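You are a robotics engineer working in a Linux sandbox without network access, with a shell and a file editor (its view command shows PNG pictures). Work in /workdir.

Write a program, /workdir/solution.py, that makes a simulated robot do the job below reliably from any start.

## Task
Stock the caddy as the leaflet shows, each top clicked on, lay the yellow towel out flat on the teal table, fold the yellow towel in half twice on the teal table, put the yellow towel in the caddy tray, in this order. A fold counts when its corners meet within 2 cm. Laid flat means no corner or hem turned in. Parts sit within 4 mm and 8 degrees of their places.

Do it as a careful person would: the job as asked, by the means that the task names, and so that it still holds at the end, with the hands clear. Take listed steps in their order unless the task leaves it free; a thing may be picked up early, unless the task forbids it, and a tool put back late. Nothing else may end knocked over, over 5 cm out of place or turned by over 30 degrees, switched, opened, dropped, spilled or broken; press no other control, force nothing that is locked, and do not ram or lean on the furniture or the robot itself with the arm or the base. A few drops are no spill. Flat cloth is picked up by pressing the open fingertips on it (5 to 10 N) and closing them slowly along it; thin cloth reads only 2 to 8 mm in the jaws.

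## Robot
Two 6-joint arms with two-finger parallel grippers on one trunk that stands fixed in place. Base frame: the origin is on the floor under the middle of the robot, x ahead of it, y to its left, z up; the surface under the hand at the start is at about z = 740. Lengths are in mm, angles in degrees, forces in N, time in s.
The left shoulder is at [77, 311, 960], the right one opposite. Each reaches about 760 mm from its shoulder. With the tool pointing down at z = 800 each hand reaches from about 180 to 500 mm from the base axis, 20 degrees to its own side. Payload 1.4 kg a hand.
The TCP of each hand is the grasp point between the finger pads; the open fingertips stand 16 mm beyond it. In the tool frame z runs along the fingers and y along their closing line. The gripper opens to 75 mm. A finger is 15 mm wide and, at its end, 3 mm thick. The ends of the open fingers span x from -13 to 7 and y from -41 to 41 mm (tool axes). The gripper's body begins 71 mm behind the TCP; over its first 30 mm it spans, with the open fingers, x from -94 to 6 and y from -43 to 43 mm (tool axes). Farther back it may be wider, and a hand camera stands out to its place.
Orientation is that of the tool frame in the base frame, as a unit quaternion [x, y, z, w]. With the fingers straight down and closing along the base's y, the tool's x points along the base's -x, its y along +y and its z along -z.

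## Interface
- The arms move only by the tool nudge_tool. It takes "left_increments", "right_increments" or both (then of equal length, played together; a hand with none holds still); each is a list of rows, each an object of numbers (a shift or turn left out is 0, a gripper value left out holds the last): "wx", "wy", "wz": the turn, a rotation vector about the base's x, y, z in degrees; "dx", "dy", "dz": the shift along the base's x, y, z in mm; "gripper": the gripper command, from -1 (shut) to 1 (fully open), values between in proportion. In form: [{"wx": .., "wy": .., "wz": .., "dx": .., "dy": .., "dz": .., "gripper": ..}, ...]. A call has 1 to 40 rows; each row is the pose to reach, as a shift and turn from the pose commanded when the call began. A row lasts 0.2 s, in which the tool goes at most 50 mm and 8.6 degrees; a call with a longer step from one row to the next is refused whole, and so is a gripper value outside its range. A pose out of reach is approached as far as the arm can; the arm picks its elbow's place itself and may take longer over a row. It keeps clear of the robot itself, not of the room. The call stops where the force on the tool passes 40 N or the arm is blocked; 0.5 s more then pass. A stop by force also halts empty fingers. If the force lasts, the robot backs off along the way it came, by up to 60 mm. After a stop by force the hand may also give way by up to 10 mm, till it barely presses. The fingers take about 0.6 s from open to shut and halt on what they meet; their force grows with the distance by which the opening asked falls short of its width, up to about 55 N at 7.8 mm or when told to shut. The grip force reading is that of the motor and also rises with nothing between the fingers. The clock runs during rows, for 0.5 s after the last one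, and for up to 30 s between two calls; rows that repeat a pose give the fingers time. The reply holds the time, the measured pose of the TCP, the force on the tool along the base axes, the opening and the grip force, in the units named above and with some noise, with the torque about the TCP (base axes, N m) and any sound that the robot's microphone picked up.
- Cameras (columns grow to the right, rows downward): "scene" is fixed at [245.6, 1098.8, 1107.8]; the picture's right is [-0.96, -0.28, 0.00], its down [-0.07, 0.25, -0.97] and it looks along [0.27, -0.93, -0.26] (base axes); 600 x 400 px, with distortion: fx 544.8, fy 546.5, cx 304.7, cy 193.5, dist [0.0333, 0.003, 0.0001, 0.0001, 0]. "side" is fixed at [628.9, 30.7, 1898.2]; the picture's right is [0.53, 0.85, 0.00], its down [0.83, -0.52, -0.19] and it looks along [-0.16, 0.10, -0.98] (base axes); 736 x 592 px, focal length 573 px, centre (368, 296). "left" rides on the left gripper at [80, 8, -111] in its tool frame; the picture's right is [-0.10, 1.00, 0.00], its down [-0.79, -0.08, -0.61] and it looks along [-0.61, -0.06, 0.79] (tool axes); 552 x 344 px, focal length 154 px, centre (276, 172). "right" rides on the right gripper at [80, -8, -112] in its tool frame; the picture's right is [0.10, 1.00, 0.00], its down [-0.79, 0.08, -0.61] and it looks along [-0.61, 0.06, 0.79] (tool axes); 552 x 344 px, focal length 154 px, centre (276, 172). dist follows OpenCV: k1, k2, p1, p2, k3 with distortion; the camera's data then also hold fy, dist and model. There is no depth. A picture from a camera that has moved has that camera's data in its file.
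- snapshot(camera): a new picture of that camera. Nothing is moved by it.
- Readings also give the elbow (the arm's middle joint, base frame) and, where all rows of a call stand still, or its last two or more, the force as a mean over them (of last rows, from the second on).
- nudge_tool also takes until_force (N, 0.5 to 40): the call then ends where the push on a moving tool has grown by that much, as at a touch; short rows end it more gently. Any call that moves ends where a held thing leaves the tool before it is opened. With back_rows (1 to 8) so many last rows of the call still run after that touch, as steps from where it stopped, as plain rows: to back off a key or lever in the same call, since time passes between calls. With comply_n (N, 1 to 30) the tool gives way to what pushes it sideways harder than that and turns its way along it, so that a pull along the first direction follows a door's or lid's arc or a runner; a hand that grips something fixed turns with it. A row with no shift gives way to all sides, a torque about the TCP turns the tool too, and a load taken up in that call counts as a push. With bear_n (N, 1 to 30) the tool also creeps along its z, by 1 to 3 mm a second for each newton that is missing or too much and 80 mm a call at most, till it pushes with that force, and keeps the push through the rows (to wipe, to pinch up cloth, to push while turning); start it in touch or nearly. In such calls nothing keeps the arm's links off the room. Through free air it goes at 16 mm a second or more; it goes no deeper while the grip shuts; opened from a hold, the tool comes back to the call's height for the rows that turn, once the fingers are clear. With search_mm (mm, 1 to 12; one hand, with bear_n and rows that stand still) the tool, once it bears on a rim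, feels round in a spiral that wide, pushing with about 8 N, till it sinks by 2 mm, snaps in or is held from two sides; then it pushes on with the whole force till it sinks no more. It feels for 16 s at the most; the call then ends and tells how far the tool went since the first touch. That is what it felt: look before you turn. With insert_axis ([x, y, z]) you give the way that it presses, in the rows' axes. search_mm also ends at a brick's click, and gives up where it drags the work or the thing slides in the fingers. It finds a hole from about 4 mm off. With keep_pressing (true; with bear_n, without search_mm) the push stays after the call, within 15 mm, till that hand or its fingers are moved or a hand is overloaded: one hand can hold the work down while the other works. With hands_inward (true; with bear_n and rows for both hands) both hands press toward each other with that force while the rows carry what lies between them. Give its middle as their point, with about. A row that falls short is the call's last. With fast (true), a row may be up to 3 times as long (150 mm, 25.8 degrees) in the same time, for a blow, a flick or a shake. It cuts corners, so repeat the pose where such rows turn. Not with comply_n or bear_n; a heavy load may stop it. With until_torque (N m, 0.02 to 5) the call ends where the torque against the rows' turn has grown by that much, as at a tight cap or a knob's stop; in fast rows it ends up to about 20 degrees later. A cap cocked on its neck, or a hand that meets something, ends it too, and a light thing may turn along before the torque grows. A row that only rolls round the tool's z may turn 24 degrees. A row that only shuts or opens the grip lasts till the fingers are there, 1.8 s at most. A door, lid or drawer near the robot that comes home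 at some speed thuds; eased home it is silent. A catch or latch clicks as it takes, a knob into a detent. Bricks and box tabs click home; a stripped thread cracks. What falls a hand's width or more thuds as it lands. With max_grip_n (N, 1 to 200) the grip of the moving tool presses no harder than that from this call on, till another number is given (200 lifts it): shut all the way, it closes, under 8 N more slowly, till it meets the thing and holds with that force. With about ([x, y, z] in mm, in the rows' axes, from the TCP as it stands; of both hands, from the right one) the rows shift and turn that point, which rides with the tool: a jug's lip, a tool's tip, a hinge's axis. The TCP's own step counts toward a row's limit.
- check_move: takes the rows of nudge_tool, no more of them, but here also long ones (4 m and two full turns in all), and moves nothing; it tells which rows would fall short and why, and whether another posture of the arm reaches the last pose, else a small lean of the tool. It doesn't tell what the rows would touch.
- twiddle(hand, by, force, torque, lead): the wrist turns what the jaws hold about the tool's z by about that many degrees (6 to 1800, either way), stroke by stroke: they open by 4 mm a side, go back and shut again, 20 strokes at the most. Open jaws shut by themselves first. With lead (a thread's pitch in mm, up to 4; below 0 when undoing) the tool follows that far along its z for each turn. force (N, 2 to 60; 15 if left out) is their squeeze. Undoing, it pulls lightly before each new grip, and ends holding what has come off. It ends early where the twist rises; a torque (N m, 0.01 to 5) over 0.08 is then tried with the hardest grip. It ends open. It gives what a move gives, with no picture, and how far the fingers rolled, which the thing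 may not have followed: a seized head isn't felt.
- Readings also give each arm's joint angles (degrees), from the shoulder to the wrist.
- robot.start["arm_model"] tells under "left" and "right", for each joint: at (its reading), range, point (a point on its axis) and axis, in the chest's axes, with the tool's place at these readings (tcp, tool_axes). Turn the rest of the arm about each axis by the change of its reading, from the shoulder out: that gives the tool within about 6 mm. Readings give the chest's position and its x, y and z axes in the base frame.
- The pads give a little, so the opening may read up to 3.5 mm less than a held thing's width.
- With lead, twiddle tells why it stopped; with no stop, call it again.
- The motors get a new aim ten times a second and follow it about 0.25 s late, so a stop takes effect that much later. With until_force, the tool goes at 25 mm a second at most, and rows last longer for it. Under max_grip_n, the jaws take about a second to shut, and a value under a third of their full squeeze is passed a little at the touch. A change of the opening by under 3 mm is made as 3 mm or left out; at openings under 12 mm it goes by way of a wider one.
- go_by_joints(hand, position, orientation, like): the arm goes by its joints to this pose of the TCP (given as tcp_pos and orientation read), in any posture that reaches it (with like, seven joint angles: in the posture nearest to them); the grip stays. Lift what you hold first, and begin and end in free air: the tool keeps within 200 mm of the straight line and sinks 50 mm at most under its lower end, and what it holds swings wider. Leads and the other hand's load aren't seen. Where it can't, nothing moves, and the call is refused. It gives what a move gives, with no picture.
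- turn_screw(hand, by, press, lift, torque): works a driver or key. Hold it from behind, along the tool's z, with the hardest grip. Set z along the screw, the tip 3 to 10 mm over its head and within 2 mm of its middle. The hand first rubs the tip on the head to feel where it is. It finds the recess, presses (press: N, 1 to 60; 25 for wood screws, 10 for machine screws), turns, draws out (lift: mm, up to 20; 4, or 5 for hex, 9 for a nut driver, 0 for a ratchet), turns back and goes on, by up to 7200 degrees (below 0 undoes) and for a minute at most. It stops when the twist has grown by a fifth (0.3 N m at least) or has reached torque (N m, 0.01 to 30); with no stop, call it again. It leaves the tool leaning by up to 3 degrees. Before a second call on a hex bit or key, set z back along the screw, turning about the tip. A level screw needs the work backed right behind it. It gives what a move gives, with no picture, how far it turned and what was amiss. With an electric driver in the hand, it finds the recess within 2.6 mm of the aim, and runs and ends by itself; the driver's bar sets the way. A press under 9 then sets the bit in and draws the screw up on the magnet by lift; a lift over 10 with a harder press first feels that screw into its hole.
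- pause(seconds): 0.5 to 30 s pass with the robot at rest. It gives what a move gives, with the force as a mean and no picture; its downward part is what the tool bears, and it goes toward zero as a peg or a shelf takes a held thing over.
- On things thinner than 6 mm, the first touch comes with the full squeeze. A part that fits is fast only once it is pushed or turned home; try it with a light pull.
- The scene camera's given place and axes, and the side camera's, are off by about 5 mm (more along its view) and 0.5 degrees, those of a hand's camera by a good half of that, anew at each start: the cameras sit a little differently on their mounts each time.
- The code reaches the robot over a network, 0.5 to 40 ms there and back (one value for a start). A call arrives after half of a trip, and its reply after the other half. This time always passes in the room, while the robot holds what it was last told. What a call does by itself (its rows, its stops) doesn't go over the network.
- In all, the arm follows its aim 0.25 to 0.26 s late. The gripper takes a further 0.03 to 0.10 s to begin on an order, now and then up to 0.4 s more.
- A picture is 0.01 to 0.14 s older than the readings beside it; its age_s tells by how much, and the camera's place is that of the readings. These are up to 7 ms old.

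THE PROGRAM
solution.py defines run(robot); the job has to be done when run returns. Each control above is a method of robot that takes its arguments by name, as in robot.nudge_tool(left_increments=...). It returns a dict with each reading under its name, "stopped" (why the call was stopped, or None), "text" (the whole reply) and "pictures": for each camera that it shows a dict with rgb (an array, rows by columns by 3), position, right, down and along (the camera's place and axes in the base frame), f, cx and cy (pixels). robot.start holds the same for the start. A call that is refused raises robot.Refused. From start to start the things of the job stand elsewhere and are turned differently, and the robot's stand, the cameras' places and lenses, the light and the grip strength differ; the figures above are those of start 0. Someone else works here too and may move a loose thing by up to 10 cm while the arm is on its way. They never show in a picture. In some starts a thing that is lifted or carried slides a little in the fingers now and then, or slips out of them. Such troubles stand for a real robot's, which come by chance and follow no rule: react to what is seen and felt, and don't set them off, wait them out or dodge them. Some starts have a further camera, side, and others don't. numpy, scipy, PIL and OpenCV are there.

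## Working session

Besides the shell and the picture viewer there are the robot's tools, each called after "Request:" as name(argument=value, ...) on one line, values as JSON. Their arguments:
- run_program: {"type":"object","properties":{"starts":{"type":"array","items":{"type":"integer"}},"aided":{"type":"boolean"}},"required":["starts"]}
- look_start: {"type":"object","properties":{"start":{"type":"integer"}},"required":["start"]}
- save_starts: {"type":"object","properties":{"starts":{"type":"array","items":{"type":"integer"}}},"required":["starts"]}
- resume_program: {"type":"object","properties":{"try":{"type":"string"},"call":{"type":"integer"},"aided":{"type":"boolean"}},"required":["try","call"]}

Start 0 reads:
time: 0.0
left_tcp_pos: [264.5, 458.0, 963.1]
left_orientation: [-0.001, 1.0, 0.005, -0.002]
left_contact_force: [0.1, 0.0, 0.2]
left_ft_torque: [0.02, 0.0, -0.06]
left_grip_width: 74.9
left_gripper_force: 0.0
left_joint angles: [-32.1, 4.8, 0.0, 103.4, 71.6, 90.6, -32.1]
left_elbow: [96.1, 321.9, 1222.9]
right_tcp_pos: [345.6, -190.1, 963.7]
right_orientation: [0.0, 1.0, 0.003, -0.001]
right_contact_force: [-0.5, 0.2, 0.6]
right_ft_torque: [-0.02, -0.02, -0.01]
right_grip_width: 74.9
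right_gripper_force: 0.1
right_joint angles: [18.3, 16.6, 0.0, 89.3, 74.2, 89.7, 18.2]
right_elbow: [150.0, -270.0, 1212.9]
chest position: [-0.2, -0.0, 960.0]
chest axes: [[1.0, 0.0, 0.0], [0.0, 1.0, 0.0], [0.0, 0.0, 1.0]]
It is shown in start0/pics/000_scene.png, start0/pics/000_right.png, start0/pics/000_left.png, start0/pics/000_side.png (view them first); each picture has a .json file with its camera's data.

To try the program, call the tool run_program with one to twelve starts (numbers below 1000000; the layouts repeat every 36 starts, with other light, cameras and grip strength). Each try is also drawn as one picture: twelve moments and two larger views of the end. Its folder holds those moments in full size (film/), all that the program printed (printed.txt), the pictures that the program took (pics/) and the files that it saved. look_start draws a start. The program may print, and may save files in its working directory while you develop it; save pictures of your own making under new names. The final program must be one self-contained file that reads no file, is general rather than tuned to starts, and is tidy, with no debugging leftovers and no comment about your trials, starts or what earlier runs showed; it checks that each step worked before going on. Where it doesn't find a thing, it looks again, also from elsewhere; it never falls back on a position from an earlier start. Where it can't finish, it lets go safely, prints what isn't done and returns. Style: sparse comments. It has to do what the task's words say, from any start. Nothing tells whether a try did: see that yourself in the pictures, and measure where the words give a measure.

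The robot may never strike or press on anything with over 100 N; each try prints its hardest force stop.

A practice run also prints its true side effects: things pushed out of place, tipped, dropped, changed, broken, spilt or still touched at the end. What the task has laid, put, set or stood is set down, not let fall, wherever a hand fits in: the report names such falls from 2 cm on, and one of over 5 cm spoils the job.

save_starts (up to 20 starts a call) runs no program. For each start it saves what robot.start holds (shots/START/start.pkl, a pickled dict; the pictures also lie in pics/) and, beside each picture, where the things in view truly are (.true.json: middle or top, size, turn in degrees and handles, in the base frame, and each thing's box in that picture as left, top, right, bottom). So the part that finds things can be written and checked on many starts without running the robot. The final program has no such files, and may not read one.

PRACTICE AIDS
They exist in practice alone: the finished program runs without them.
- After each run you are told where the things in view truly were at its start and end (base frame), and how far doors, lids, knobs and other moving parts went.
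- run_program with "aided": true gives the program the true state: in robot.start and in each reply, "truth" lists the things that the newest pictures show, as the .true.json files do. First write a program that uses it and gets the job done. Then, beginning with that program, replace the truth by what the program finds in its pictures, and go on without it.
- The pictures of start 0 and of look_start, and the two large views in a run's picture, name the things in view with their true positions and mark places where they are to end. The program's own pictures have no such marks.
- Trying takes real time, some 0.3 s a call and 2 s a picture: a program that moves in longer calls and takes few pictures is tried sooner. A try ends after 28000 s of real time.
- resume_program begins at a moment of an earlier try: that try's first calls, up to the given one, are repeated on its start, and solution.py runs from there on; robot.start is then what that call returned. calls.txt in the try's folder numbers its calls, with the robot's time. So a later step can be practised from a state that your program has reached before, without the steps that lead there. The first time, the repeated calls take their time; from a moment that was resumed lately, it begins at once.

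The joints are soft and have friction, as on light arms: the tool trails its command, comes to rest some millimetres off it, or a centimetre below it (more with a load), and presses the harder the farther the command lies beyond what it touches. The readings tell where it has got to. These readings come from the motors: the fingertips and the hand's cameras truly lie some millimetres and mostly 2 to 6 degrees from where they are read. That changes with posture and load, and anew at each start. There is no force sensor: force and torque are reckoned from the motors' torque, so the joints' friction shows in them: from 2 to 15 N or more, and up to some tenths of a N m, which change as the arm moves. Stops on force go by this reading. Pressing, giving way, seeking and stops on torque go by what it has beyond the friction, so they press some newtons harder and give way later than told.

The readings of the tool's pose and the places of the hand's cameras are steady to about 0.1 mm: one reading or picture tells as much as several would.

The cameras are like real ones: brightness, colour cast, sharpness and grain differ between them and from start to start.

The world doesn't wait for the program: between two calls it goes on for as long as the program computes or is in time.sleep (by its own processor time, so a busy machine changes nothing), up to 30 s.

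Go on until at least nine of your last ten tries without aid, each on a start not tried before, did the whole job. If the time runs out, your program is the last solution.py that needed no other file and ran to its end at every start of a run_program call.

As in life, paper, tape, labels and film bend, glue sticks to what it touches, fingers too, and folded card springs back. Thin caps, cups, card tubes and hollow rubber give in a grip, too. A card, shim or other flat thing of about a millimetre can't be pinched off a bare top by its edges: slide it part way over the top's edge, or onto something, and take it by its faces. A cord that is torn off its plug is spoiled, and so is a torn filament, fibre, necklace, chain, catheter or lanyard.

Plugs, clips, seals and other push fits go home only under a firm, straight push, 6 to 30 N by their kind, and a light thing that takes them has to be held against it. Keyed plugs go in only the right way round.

```bash
cd /workdir; ls -laR . | head -50; for f in start0/pics/*.json; do echo $f; cat $f; echo; done; nproc; free -g; python3 -c "import numpy, scipy, cv2, PIL; print(numpy.__version__, scipy.__version__, cv2.__version__, PIL.__version__)"; python3 --version
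```

```text
.:
total 16
drwxr-xr-x  4 agent agent 4096 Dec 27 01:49 .
drwxr-xr-x 22 root  root  4096 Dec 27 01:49 ..
drwxr-xr-x  2 agent agent 4096 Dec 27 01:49 pics
drwxr-xr-x  3 agent agent 4096 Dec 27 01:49 start0

./pics:
total 8
drwxr-xr-x 2 agent agent 4096 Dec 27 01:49 .
drwxr-xr-x 4 agent agent 4096 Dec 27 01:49 ..

./start0:
total 12
drwxr-xr-x 3 agent agent 4096 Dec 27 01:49 .
drwxr-xr-x 4 agent agent 4096 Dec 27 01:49 ..
drwxr-xr-x 2 agent agent 4096 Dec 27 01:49 pics

./start0/pics:
total 1508
drwxr-xr-x 2 agent agent   4096 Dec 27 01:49 .
drwxr-xr-x 3 agent agent   4096 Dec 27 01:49 ..
-rw-r--r-- 1 agent agent    195 Jan  1  1970 000_left.json
-rw-r--r-- 1 agent agent 275219 Jan  1  1970 000_left.png
-rw-r--r-- 1 agent agent    196 Jan  1  1970 000_right.json
-rw-r--r-- 1 agent agent 262481 Jan  1  1970 000_right.png
-rw-r--r-- 1 agent agent    274 Jan  1  1970 000_scene.json
-rw-r--r-- 1 agent agent 405180 Jan  1  1970 000_scene.png
-rw-r--r-- 1 agent agent    193 Jan  1  1970 000_side.json
-rw-r--r-- 1 agent agent 567790 Jan  1  1970 000_side.png
start0/pics/000_left.json
{"position": [184.4, 464.1, 1075.0], "right": [0.0942, 0.9955, 0.0097], "down": [0.788, -0.0805, 0.6104], "along": [0.6085, -0.0499, -0.792], "f": 153.9, "cx": 276.0, "cy": 172.0, "age_s": 0.038}
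start0/pics/000_right.json
{"position": [264.1, -198.5, 1075.4], "right": [-0.1002, 0.9949, 0.0045], "down": [0.7865, 0.0764, 0.6129], "along": [0.6095, 0.065, -0.7901], "f": 153.9, "cx": 276.0, "cy": 172.0, "age_s": 0.017}
start0/pics/000_scene.json
{"position": [245.6, 1098.8, 1107.8], "right": [-0.9607, -0.2777, 0.0], "down": [-0.0719, 0.2487, -0.9659], "along": [0.2682, -0.9279, -0.2588], "f": 544.8, "cx": 304.7, "cy": 193.5, "fy": 546.5, "dist": [0.0333, 0.003, 0.0001, 0.0001, 0], "model": "radial", "age_s": 0.028}
start0/pics/000_side.json
{"position": [628.9, 30.7, 1898.2], "right": [0.534, 0.8455, 0.0], "down": [0.8304, -0.5244, -0.1884], "along": [-0.1593, 0.1006, -0.9821], "f": 573.3, "cx": 368.0, "cy": 296.0, "age_s": 0.022}
2
               total        used        free      shared  buff/cache   available
Mem:               3           0           3           0           0           3
Swap:              0           0           0
2.3.5 1.16.1 4.12.0 12.3.0
Python 3.13.15
```

View /workdir/start0/pics/000_scene.png

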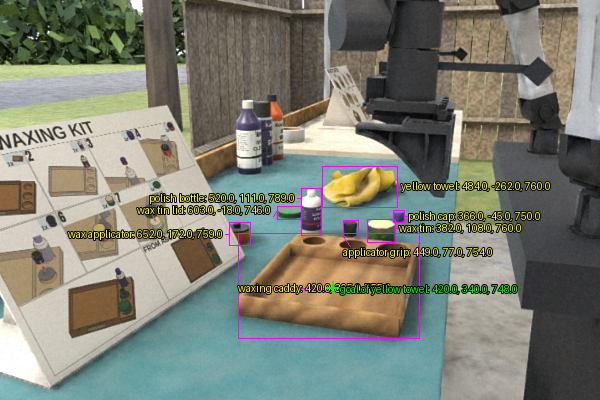

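View /workdir/start0/pics/000_side.png

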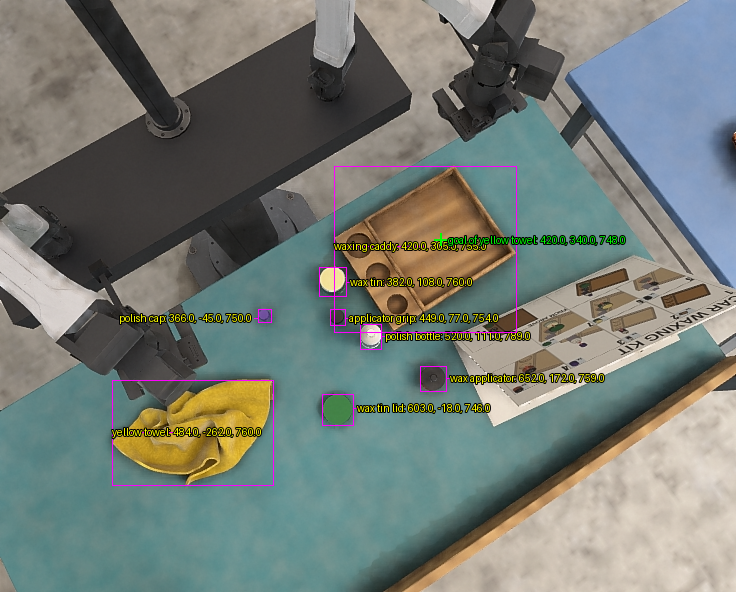

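View /workdir/start0/pics/000_left.png

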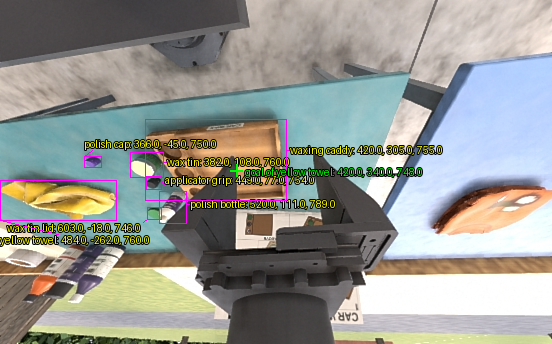

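View /workdir/start0/pics/000_right.png

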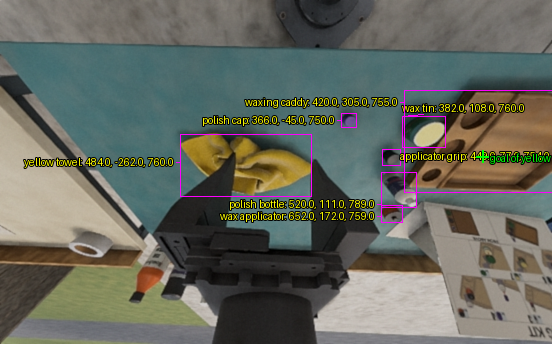

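Request:
save_starts(starts=[0,1,2,3,4,5,6,7,8,9,10,11,12,13,14,15,16,17,18,19])

```text
shots/0: start.pkl, pics/000_scene.true.json, pics/000_right.true.json, pics/000_left.true.json, pics/000_side.true.json
shots/1: start.pkl, pics/000_scene.true.json, pics/000_right.true.json, pics/000_left.true.json, pics/000_side.true.json
shots/2: start.pkl, pics/000_scene.true.json, pics/000_right.true.json, pics/000_left.true.json, pics/000_side.true.json
shots/3: start.pkl, pics/000_scene.true.json, pics/000_right.true.json, pics/000_left.true.json, pics/000_side.true.json
shots/4: start.pkl, pics/000_scene.true.json, pics/000_right.true.json, pics/000_left.true.json, pics/000_side.true.json
shots/5: start.pkl, pics/000_scene.true.json, pics/000_right.true.json, pics/000_left.true.json, pics/000_side.true.json
shots/6: start.pkl, pics/000_scene.true.json, pics/000_right.true.json, pics/000_left.true.json, pics/000_side.true.json
shots/7: start.pkl, pics/000_scene.true.json, pics/000_right.true.json, pics/000_left.true.json, pics/000_side.true.json
shots/8: start.pkl, pics/000_scene.true.json, pics/000_right.true.json, pics/000_left.true.json, pics/000_side.true.json
shots/9: start.pkl, pics/000_scene.true.json, pics/000_right.true.json, pics/000_left.true.json, pics/000_side.true.json
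shots/10: start.pkl, pics/000_scene.true.json, pics/000_right.true.json, pics/000_left.true.json, pics/000_side.true.json
shots/11: start.pkl, pics/000_scene.true.json, pics/000_right.true.json, pics/000_left.true.json, pics/000_side.true.json
shots/12: start.pkl, pics/000_scene.true.json, pics/000_right.true.json, pics/000_left.true.json, pics/000_side.true.json
shots/13: start.pkl, pics/000_scene.true.json, pics/000_right.true.json, pics/000_left.true.json, pics/000_side.true.json
shots/14: start.pkl, pics/000_scene.true.json, pics/000_right.true.json, pics/000_left.true.json, pics/000_side.true.json
shots/15: start.pkl, pics/000_scene.true.json, pics/000_right.true.json, pics/000_left.true.json, pics/000_side.true.json
shots/16: start.pkl, pics/000_scene.true.json, pics/000_right.true.json, pics/000_left.true.json, pics/000_side.true.json
shots/17: start.pkl, pics/000_scene.true.json, pics/000_right.true.json, pics/000_left.true.json, pics/000_side.true.json
shots/18: start.pkl, pics/000_scene.true.json, pics/000_right.true.json, pics/000_left.true.json, pics/000_side.true.json
shots/19: start.pkl, pics/000_scene.true.json, pics/000_right.true.json, pics/000_left.true.json, pics/000_side.true.json
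```

```bash
cd /workdir; ls -R shots | head -40; cat shots/0/pics/*side.true.json; ls pics
```

```text
shots:
0
1
10
11
12
13
14
15
16
17
18
19
2
3
4
5
6
7
8
9

shots/0:
pics
start.pkl

shots/0/pics:
000_left.json
000_left.png
000_left.true.json
000_right.json
000_right.png
000_right.true.json
000_scene.json
000_scene.png
000_scene.true.json
000_side.json
000_side.png
000_side.true.json

{"time_s": 0.0, "things": [{"name": "wax tin", "centre": [382.0, 108.0, 760.0], "size": [52.0, 52.0, 40.0], "yaw": 0.0, "tilt": 0, "foot_top_z": [740.0, 780.0], "box": [319, 267, 346, 296]}, {"name": "wax applicator", "centre": [652.0, 172.0, 759.0], "size": [48.0, 48.0, 38.0], "yaw": -18.0, "tilt": 0, "foot_top_z": [740.0, 778.0], "box": [420, 366, 446, 391]}, {"name": "polish bottle", "centre": [520.0, 111.0, 789.0], "size": [40.0, 40.0, 98.0], "yaw": -108.0, "tilt": 0, "foot_top_z": [740.0, 838.0], "box": [360, 324, 381, 349]}, {"name": "wax tin lid", "centre": [603.0, -18.0, 746.0], "size": [59.0, 59.0, 13.0], "yaw": 128.0, "tilt": 0, "foot_top_z": [740.0, 753.0], "box": [322, 394, 353, 425]}, {"name": "polish cap", "centre": [366.0, -45.0, 750.0], "size": [23.0, 23.0, 20.0], "yaw": -174.0, "tilt": 0, "foot_top_z": [740.0, 760.0], "box": [258, 309, 271, 322]}, {"name": "applicator grip", "centre": [449.0, 77.0, 754.0], "size": [30.0, 30.0, 28.0], "yaw": 172.0, "tilt": 0, "foot_top_z": [740.0, 768.0], "box": [330, 309, 345, 325]}, {"name": "yellow towel", "centre": [484.0, -262.0, 760.0], "corners": [[422.0, -404.0, 757.0], [452.0, -407.0, 764.0], [572.0, -196.0, 743.0], [487.0, -99.0, 752.0]], "top_z": 805.0, "own_corners": [[474.0, -260.0, 742.0], [427.0, -414.0, 764.0], [571.0, -333.0, 761.0], [520.0, -117.0, 743.0]], "lies_open": 0.36, "box": [112, 380, 273, 485]}, {"name": "teal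 table", "top": [591.0, 0.0, 740.0], "size": [1390.0, 676.0], "yaw": -90.0}, {"name": "caddy tray", "top": [420.0, 340.0, 748.0], "size": [206.0, 206.0], "yaw": -90.0}, {"name": "waxing caddy", "centre": [420.0, 305.0, 755.0], "size": [296.0, 226.0, 30.0], "yaw": -90.0, "tilt": 0, "foot_top_z": [740.0, 770.0], "box": [334, 166, 516, 332]}]}
```

Request:
save_starts(starts=[20,21,22,23,24,25,26,27,28,29,30,31,32,33,34,35])

```text
shots/20: start.pkl, pics/000_scene.true.json, pics/000_right.true.json, pics/000_left.true.json, pics/000_side.true.json
shots/21: start.pkl, pics/000_scene.true.json, pics/000_right.true.json, pics/000_left.true.json, pics/000_side.true.json
shots/22: start.pkl, pics/000_scene.true.json, pics/000_right.true.json, pics/000_left.true.json, pics/000_side.true.json
shots/23: start.pkl, pics/000_scene.true.json, pics/000_right.true.json, pics/000_left.true.json, pics/000_side.true.json
shots/24: start.pkl, pics/000_scene.true.json, pics/000_right.true.json, pics/000_left.true.json, pics/000_side.true.json
shots/25: start.pkl, pics/000_scene.true.json, pics/000_right.true.json, pics/000_left.true.json, pics/000_side.true.json
shots/26: start.pkl, pics/000_scene.true.json, pics/000_right.true.json, pics/000_left.true.json, pics/000_side.true.json
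shots/27: start.pkl, pics/000_scene.true.json, pics/000_right.true.json, pics/000_left.true.json, pics/000_side.true.json
shots/28: start.pkl, pics/000_scene.true.json, pics/000_right.true.json, pics/000_left.true.json, pics/000_side.true.json
shots/29: start.pkl, pics/000_scene.true.json, pics/000_right.true.json, pics/000_left.true.json, pics/000_side.true.json
shots/30: start.pkl, pics/000_scene.true.json, pics/000_right.true.json, pics/000_left.true.json, pics/000_side.true.json
shots/31: start.pkl, pics/000_scene.true.json, pics/000_right.true.json, pics/000_left.true.json, pics/000_side.true.json
shots/32: start.pkl, pics/000_scene.true.json, pics/000_right.true.json, pics/000_left.true.json, pics/000_side.true.json
shots/33: start.pkl, pics/000_scene.true.json, pics/000_right.true.json, pics/000_left.true.json, pics/000_side.true.json
shots/34: start.pkl, pics/000_scene.true.json, pics/000_right.true.json, pics/000_left.true.json, pics/000_side.true.json
shots/35: start.pkl, pics/000_scene.true.json, pics/000_right.true.json, pics/000_left.true.json, pics/000_side.true.json
```

```bash
cd /workdir; python3 -c "
import pickle,json,glob
s=pickle.load(open('shots/0/start.pkl','rb'))
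for k,v in s.items():
    if k=='pictures':
        for c,p in v.items(): print(c,{a:(b if a!='rgb' else b.shape) for a,b in p.items()})
    else: print(k,':',v)
"

```

```text
stopped : None
text : time: 0.0
left_tcp_pos: [264.5, 458.0, 963.1]
left_orientation: [-0.001, 1.0, 0.005, -0.002]
left_contact_force: [0.1, 0.0, 0.2]
left_ft_torque: [0.02, 0.0, -0.06]
left_grip_width: 74.9
left_gripper_force: 0.0
left_joint angles: [-32.1, 4.8, 0.0, 103.4, 71.6, 90.6, -32.1]
left_elbow: [96.1, 321.9, 1222.9]
right_tcp_pos: [345.6, -190.1, 963.7]
right_orientation: [0.0, 1.0, 0.003, -0.001]
right_contact_force: [-0.5, 0.2, 0.6]
right_ft_torque: [-0.02, -0.02, -0.01]
right_grip_width: 74.9
right_gripper_force: 0.1
right_joint angles: [18.3, 16.6, 0.0, 89.3, 74.2, 89.7, 18.2]
right_elbow: [150.0, -270.0, 1212.9]
chest position: [-0.2, -0.0, 960.0]
chest axes: [[1.0, 0.0, 0.0], [0.0, 1.0, 0.0], [0.0, 0.0, 1.0]]
time : 0.0
left_tcp_pos : [264.5, 458.0, 963.1]
left_orientation : [-0.001, 1.0, 0.005, -0.002]
left_contact_force : [0.1, 0.0, 0.2]
left_ft_torque : [0.02, 0.0, -0.06]
left_grip_width : 74.9
left_gripper_force : 0.0
left_joint angles : [-32.1, 4.8, 0.0, 103.4, 71.6, 90.6, -32.1]
left_elbow : [96.1, 321.9, 1222.9]
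right_tcp_pos : [345.6, -190.1, 963.7]
right_orientation : [0.0, 1.0, 0.003, -0.001]
right_contact_force : [-0.5, 0.2, 0.6]
right_ft_torque : [-0.02, -0.02, -0.01]
right_grip_width : 74.9
right_gripper_force : 0.1
right_joint angles : [18.3, 16.6, 0.0, 89.3, 74.2, 89.7, 18.2]
right_elbow : [150.0, -270.0, 1212.9]
chest position : [-0.2, -0.0, 960.0]
chest axes : [[1.0, 0.0, 0.0], [0.0, 1.0, 0.0], [0.0, 0.0, 1.0]]
scene {'position': array([ 245.6, 1098.8, 1107.8]), 'right': array([-0.9607, -0.2777,  0.    ]), 'down': array([-0.0719,  0.2487, -0.9659]), 'along': array([ 0.2682, -0.9279, -0.2588]), 'f': 544.8, 'cx': 304.7, 'cy': 193.5, 'fy': 546.5, 'dist': array([0.0333, 0.003 , 0.0001, 0.0001, 0.    ]), 'model': 'radial', 'age_s': 0.028, 'rgb': (400, 600, 3)}
right {'position': array([ 264.1, -198.5, 1075.4]), 'right': array([-0.1002,  0.9949,  0.0045]), 'down': array([0.7865, 0.0764, 0.6129]), 'along': array([ 0.6095,  0.065 , -0.7901]), 'f': 153.9, 'cx': 276.0, 'cy': 172.0, 'age_s': 0.017, 'rgb': (344, 552, 3)}
left {'position': array([ 184.4,  464.1, 1075. ]), 'right': array([0.0942, 0.9955, 0.0097]), 'down': array([ 0.788 , -0.0805,  0.6104]), 'along': array([ 0.6085, -0.0499, -0.792 ]), 'f': 153.9, 'cx': 276.0, 'cy': 172.0, 'age_s': 0.038, 'rgb': (344, 552, 3)}
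side {'position': array([ 628.9,   30.7, 1898.2]), 'right': array([0.534 , 0.8455, 0.    ]), 'down': array([ 0.8304, -0.5244, -0.1884]), 'along': array([-0.1593,  0.1006, -0.9821]), 'f': 573.3, 'cx': 368.0, 'cy': 296.0, 'age_s': 0.022, 'rgb': (592, 736, 3)}
arm_model : {'left': {'at': [-32.14, 4.83, 0.0, 103.41, 71.59, 90.58, -32.07], 'range': [[-148.0, 173.0], [-88.0, 118.0], [0.0, 0.0], [2.0, 175.0], [-88.0, 88.0], [2.0, 178.0], [-118.0, 118.0]], 'point': [[60.0, 300.0, -40.9], [76.9, 310.6, 0.0], [76.9, 310.6, 0.0], [95.8, 322.4, 263.1], [308.7, 456.2, 243.3], [342.3, 477.4, 169.5], [308.8, 456.7, 134.0]], 'axis': [[0.0, 0.0, -1.0], [-0.532, 0.8468, 0.0], [0.0, 0.0, 0.0], [-0.532, 0.8468, 0.0], [-0.532, 0.8468, 0.0], [0.8468, 0.532, 0.0029], [0.0029, -0.0102, 0.9999]], 'slides': [False, False, False, False, False, False, False], 'tcp': [264.4, 458.0, 3.2], 'tool_axes': [[-1.0, -0.0013, 0.0029], [-0.0013, 0.9999, 0.0102], [-0.0029, 0.0102, -0.9999]]}, 'right': {'at': [18.29, 16.57, 0.0, 89.26, 74.15, 89.71, 18.24], 'range': [[-148.0, 173.0], [-88.0, 118.0], [0.0, 0.0], [2.0, 175.0], [-88.0, 88.0], [2.0, 178.0], [-118.0, 118.0]], 'point': [[60.0, -300.0, -40.9], [79.0, -293.7, 0.0], [79.0, -293.7, 0.0], [150.5, -270.1, 253.0], [389.8, -191.0, 243.9], [427.3, -178.6, 169.9], [389.8, -190.8, 134.6]], 'axis': [[0.0, 0.0, 1.0], [-0.3138, 0.9495, 0.0], [0.0, 0.0, 0.0], [-0.3138, 0.9495, 0.0], [-0.3138, 0.9495, 0.0], [-0.9495, -0.3138, -0.0003], [-0.0013, 0.0049, -1.0]], 'slides': [False, False, False, False, False, False, False], 'tcp': [345.6, -190.2, 3.7], 'tool_axes': [[-1.0, -0.0008, 0.0013], [-0.0008, 1.0, 0.0049], [-0.0013, 0.0049, -1.0]]}}
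```

```bash
cd /workdir; python3 -c "
import pickle,json,glob
import numpy as np
for i in range(36):
    s=pickle.load(open(f'shots/{i}/start.pkl','rb'))
    th={}
    for f in glob.glob(f'shots/{i}/pics/*.true.json'):
        for t in json.load(open(f))['things']: th[t['name']]=t
    print(i,list(s['pictures']), 'L',s['left_tcp_pos'],'R',s['right_tcp_pos'], s['chest position'])
    for n,t in th.items():
        print('    ',n,t.get('centre',t.get('top')),t.get('size'),t.get('yaw'),t.get('tilt',''),t.get('lies_open',''))
" > layout.txt; head -130 layout.txt; ls pics | head
```

```text
0 ['scene', 'right', 'left', 'side'] L [264.5, 458.0, 963.1] R [345.6, -190.1, 963.7] [-0.2, -0.0, 960.0]
     wax tin [382.0, 108.0, 760.0] [52.0, 52.0, 40.0] 0.0 0 
     wax applicator [652.0, 172.0, 759.0] [48.0, 48.0, 38.0] -18.0 0 
     polish bottle [520.0, 111.0, 789.0] [40.0, 40.0, 98.0] -108.0 0 
     wax tin lid [603.0, -18.0, 746.0] [59.0, 59.0, 13.0] 128.0 0 
     polish cap [366.0, -45.0, 750.0] [23.0, 23.0, 20.0] -174.0 0 
     applicator grip [449.0, 77.0, 754.0] [30.0, 30.0, 28.0] 172.0 0 
     yellow towel [484.0, -262.0, 760.0] None None  0.36
     teal table [591.0, 0.0, 740.0] [1390.0, 676.0] -90.0  
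     caddy tray [420.0, 340.0, 748.0] [206.0, 206.0] -90.0  
     waxing caddy [420.0, 305.0, 755.0] [296.0, 226.0, 30.0] -90.0 0 
1 ['scene', 'right', 'left', 'side'] L [319.9, 92.2, 964.7] R [309.5, -129.1, 965.6] [0.0, 0.1, 959.8]
     wax tin [453.0, -47.0, 760.0] [52.0, 52.0, 40.0] 180.0 0 
     wax applicator [251.0, 84.0, 759.0] [48.0, 48.0, 38.0] 173.0 0 
     polish bottle [398.0, 85.0, 789.0] [40.0, 40.0, 98.0] -176.0 0 
     wax tin lid [370.0, -4.0, 746.0] [59.0, 59.0, 13.0] 10.0 0 
     polish cap [296.0, 28.0, 750.0] [23.0, 23.0, 20.0] 14.0 0 
     applicator grip [491.0, 131.0, 754.0] [30.0, 30.0, 28.0] -27.0 0 
     yellow towel [350.0, -308.0, 762.0] None None  0.29
     teal table [491.0, 0.0, 740.0] [1390.0, 676.0] -90.0  
     caddy tray [320.0, 340.0, 748.0] [206.0, 206.0] -90.0  
     waxing caddy [320.0, 305.0, 755.0] [296.0, 226.0, 30.0] -90.0 0 
2 ['scene', 'right', 'left', 'side'] L [274.7, 5.3, 966.8] R [306.4, -247.0, 993.7] [-0.1, 0.1, 960.1]
     wax tin [636.0, -157.0, 760.0] [52.0, 52.0, 40.0] -37.0 0 
     wax applicator [383.0, -191.0, 759.0] [48.0, 48.0, 38.0] 64.0 0 
     polish bottle [556.0, 4.0, 789.0] [40.0, 40.0, 98.0] -73.0 0 
     wax tin lid [475.0, -114.0, 746.0] [59.0, 59.0, 13.0] 28.0 0 
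     polish cap [345.0, -83.0, 750.0] [23.0, 23.0, 20.0] -77.0 0 
     applicator grip [573.0, -86.0, 754.0] [30.0, 30.0, 28.0] -3.0 0 
     yellow towel [450.0, -425.0, 761.0] None None  0.34
     teal table [541.0, -150.0, 740.0] [1390.0, 676.0] -90.0  
     caddy tray [370.0, 190.0, 748.0] [206.0, 206.0] -90.0  
     waxing caddy [370.0, 155.0, 755.0] [296.0, 226.0, 30.0] -90.0 0 
3 ['scene', 'right', 'left', 'side'] L [344.2, 191.1, 963.9] R [308.5, -127.6, 964.0] [0.2, -0.0, 959.9]
     wax tin [300.0, 143.0, 760.0] [52.0, 52.0, 40.0] 19.0 0 
     wax applicator [495.0, 80.0, 759.0] [48.0, 48.0, 38.0] -177.0 0 
     polish bottle [265.0, 5.0, 789.0] [40.0, 40.0, 98.0] -171.0 0 
     wax tin lid [420.0, 87.0, 746.0] [59.0, 59.0, 13.0] -86.0 0 
     polish cap [367.0, 1.0, 750.0] [23.0, 23.0, 20.0] 164.0 0 
     applicator grip [199.0, 134.0, 754.0] [30.0, 30.0, 28.0] 93.0 0 
     yellow towel [334.0, -258.0, 761.0] None None  0.35
     teal table [491.0, 50.0, 740.0] [1390.0, 676.0] -90.0  
     caddy tray [320.0, 390.0, 748.0] [206.0, 206.0] -90.0  
     waxing caddy [320.0, 355.0, 755.0] [296.0, 226.0, 30.0] -90.0 0 
     leaflet [636.0, 372.0, 873.0] [420.0, 193.0, 265.0] -93.0 0 
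4 ['scene', 'right', 'left', 'side'] L [301.0, 142.6, 964.2] R [352.4, -177.3, 963.5] [-0.1, 0.2, 960.1]
     wax tin [393.0, -69.0, 760.0] [52.0, 52.0, 40.0] 145.0 0 
     wax applicator [433.0, 62.0, 759.0] [48.0, 48.0, 38.0] 13.0 0 
     polish bottle [515.0, 84.0, 789.0] [40.0, 40.0, 98.0] -35.0 0 
     wax tin lid [542.0, -6.0, 746.0] [59.0, 59.0, 13.0] -95.0 0 
     polish cap [662.0, -65.0, 750.0] [23.0, 23.0, 20.0] 154.0 0 
     applicator grip [641.0, 38.0, 754.0] [30.0, 30.0, 28.0] -167.0 0 
     yellow towel [506.0, -260.0, 758.0] None None  0.39
     teal table [641.0, 0.0, 740.0] [1390.0, 676.0] -90.0  
     caddy tray [470.0, 340.0, 748.0] [206.0, 206.0] -90.0  
     waxing caddy [470.0, 305.0, 755.0] [296.0, 226.0, 30.0] -90.0 0 
5 ['scene', 'right', 'left', 'side'] L [301.4, 141.0, 964.3] R [265.3, -64.1, 963.7] [0.3, -0.1, 960.1]
     wax tin [319.0, 152.0, 760.0] [52.0, 52.0, 40.0] 83.0 0 
     wax applicator [598.0, 13.0, 759.0] [48.0, 48.0, 38.0] 107.0 0 
     polish bottle [521.0, 123.0, 789.0] [40.0, 40.0, 98.0] 114.0 0 
     wax tin lid [391.0, 65.0, 746.0] [59.0, 59.0, 13.0] 131.0 0 
     polish cap [359.0, -47.0, 750.0] [23.0, 23.0, 20.0] 43.0 0 
     applicator grip [391.0, 166.0, 754.0] [30.0, 30.0, 28.0] 180.0 0 
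     yellow towel [450.0, -236.0, 762.0] None None  0.32
     teal table [541.0, 50.0, 740.0] [1390.0, 676.0] -90.0  
     caddy tray [370.0, 390.0, 748.0] [206.0, 206.0] -90.0  
     waxing caddy [370.0, 355.0, 755.0] [296.0, 226.0, 30.0] -90.0 0 
     leaflet [611.0, 411.0, 873.0] [420.0, 193.0, 265.0] -95.0 0 
6 ['scene', 'right', 'left', 'side'] L [317.8, 105.1, 963.8] R [355.4, -233.3, 963.6] [-0.0, -0.1, 960.0]
     wax tin [408.0, 51.0, 760.0] [52.0, 52.0, 40.0] 51.0 0 
     wax applicator [492.0, -54.0, 759.0] [48.0, 48.0, 38.0] -90.0 0 
     polish bottle [561.0, 113.0, 789.0] [40.0, 40.0, 98.0] 72.0 0 
     wax tin lid [344.0, -53.0, 746.0] [59.0, 59.0, 13.0] -87.0 0 
     polish cap [250.0, -9.0, 750.0] [23.0, 23.0, 20.0] 172.0 0 
     applicator grip [265.0, -84.0, 754.0] [30.0, 30.0, 28.0] -42.0 0 
     yellow towel [368.0, -283.0, 760.0] None None  0.36
     teal table [541.0, -50.0, 740.0] [1390.0, 676.0] -90.0  
     caddy tray [370.0, 290.0, 748.0] [206.0, 206.0] -90.0  
     waxing caddy [370.0, 255.0, 755.0] [296.0, 226.0, 30.0] -90.0 0 
7 ['scene', 'right', 'left', 'side'] L [332.8, 213.2, 963.7] R [256.6, -94.4, 1019.7] [-0.2, 0.1, 959.9]
     wax tin [394.0, 32.0, 760.0] [52.0, 52.0, 40.0] -52.0 0 
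     wax applicator [280.0, 151.0, 759.0] [48.0, 48.0, 38.0] -41.0 0 
     polish bottle [549.0, 256.0, 789.0] [40.0, 40.0, 98.0] -49.0 0 
     wax tin lid [450.0, 152.0, 746.0] [59.0, 59.0, 13.0] -160.0 0 
     polish cap [611.0, 75.0, 750.0] [23.0, 23.0, 20.0] -17.0 0 
     applicator grip [264.0, -33.0, 754.0] [30.0, 30.0, 28.0] -142.0 0 
     yellow towel [475.0, -224.0, 761.0] None None  0.33
     teal table [541.0, 50.0, 740.0] [1390.0, 676.0] -90.0  
     caddy tray [370.0, 390.0, 748.0] [206.0, 206.0] -90.0  
     waxing caddy [370.0, 355.0, 755.0] [296.0, 226.0, 30.0] -90.0 0 
8 ['scene', 'right', 'left', 'side'] L [316.8, 106.2, 963.6] R [349.3, -184.1, 963.7] [0.0, 0.1, 960.1]
     wax tin [455.0, 94.0, 760.0] [52.0, 52.0, 40.0] 22.0 0 
     wax applicator [610.0, -48.0, 759.0] [48.0, 48.0, 38.0] 108.0 0 
     polish bottle [539.0, -50.0, 789.0] [40.0, 40.0, 98.0] -11.0 0 
     wax tin lid [643.0, 107.0, 746.0] [59.0, 59.0, 13.0] 119.0 0 
     polish cap [296.0, 126.0, 750.0] [23.0, 23.0, 20.0] -32.0 0 
     applicator grip [380.0, 73.0, 754.0] [30.0, 30.0, 28.0] 77.0 0 
     yellow towel [407.0, -285.0, 760.0] None None  0.37
     teal table [591.0, 0.0, 740.0] [1390.0, 676.0] -90.0  
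     caddy tray [420.0, 340.0, 748.0] [206.0, 206.0] -90.0  
     waxing caddy [420.0, 305.0, 755.0] [296.0, 226.0, 30.0] -90.0 0 
9 ['scene', 'right', 'left', 'side'] L [315.5, 112.6, 964.2] R [282.8, -177.4, 1005.7] [0.1, 0.1, 960.1]
     wax tin [401.0, 40.0, 760.0] [52.0, 52.0, 40.0] 67.0 0 
     wax applicator [279.0, -28.0, 759.0] [48.0, 48.0, 38.0] -112.0 0 
     polish bottle [552.0, -118.0, 789.0] [40.0, 40.0, 98.0] 166.0 0 
     wax tin lid [545.0, 92.0, 746.0] [59.0, 59.0, 13.0] 37.0 0 
     polish cap [470.0, 45.0, 750.0] [23.0, 23.0, 20.0] 34.0 0 
     applicator grip [453.0, -30.0, 754.0] [30.0, 30.0, 28.0] -165.0 0 
     yellow towel [455.0, -324.0, 760.0] None None  0.4
     teal table [541.0, -50.0, 740.0] [1390.0, 676.0] -90.0  
     caddy tray [370.0, 290.0, 748.0] [206.0, 206.0] -90.0  
     waxing caddy [370.0, 255.0, 755.0] [296.0, 226.0, 30.0] -90.0 0 
10 ['scene', 'right', 'left', 'side'] L [292.3, 160.9, 1020.6] R [318.3, -98.6, 963.9] [-0.0, 0.1, 960.1]
     wax tin [585.0, 64.0, 760.0] [52.0, 52.0, 40.0] -125.0 0 
     wax applicator [301.0, 67.0, 759.0] [48.0, 48.0, 38.0] -175.0 0 
     polish bottle [492.0, 0.0, 789.0] [40.0, 40.0, 98.0] 3.0 0 
     wax tin lid [478.0, 84.0, 746.0] [59.0, 59.0, 13.0] 150.0 0 
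     polish cap [597.0, 130.0, 750.0] [23.0, 23.0, 20.0] -92.0 0 
     applicator grip [301.0, 159.0, 754.0] [30.0, 30.0, 28.0] 158.0 0 
     yellow towel [469.0, -229.0, 761.0] None None  0.33
     teal table [541.0, 50.0, 740.0] [1390.0, 676.0] -90.0  
     caddy tray [370.0, 390.0, 748.0] [206.0, 206.0] -90.0  
     waxing caddy [370.0, 355.0, 755.0] [296.0, 226.0, 30.0] -90.0 0 
11 ['scene', 'right', 'left', 'side'] L [261.2, 79.1, 1002.8] R [297.0, -153.2, 1003.3] [0.1, -0.0, 960.0]
     wax tin [380.0, 36.0, 760.0] [52.0, 52.0, 40.0] -68.0 0 
     wax applicator [275.0, 54.0, 759.0] [48.0, 48.0, 38.0] -156.0 0 
     polish bottle [531.0, 128.0, 789.0] [40.0, 40.0, 98.0] -84.0 0 
     wax tin lid [272.0, -104.0, 746.0] [59.0, 59.0, 13.0] 14.0 0 
     polish cap [586.0, 31.0, 750.0] [23.0, 23.0, 20.0] 174.0 0 
     applicator grip [445.0, -50.0, 754.0] [30.0, 30.0, 28.0] 1.0 0 
```

```bash
cd /workdir; mkdir -p v; python3 -c "
from PIL import Image
import numpy as np
for cam,(w,h),n in (('side',(368,296),0),('scene',(400,266),0)):
  for part in range(2):
    M=Image.new('RGB',(w*5,h*4))
    for k in range(18):
        i=part*18+k
        im=Image.open(f'shots/{i}/pics/000_{cam}.png').resize((w,h))
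        M.paste(im,((k%5)*w,(k//5)*h))
    M.save(f'v/all_{cam}{part}.png')
"
```

```text
(no output)
```

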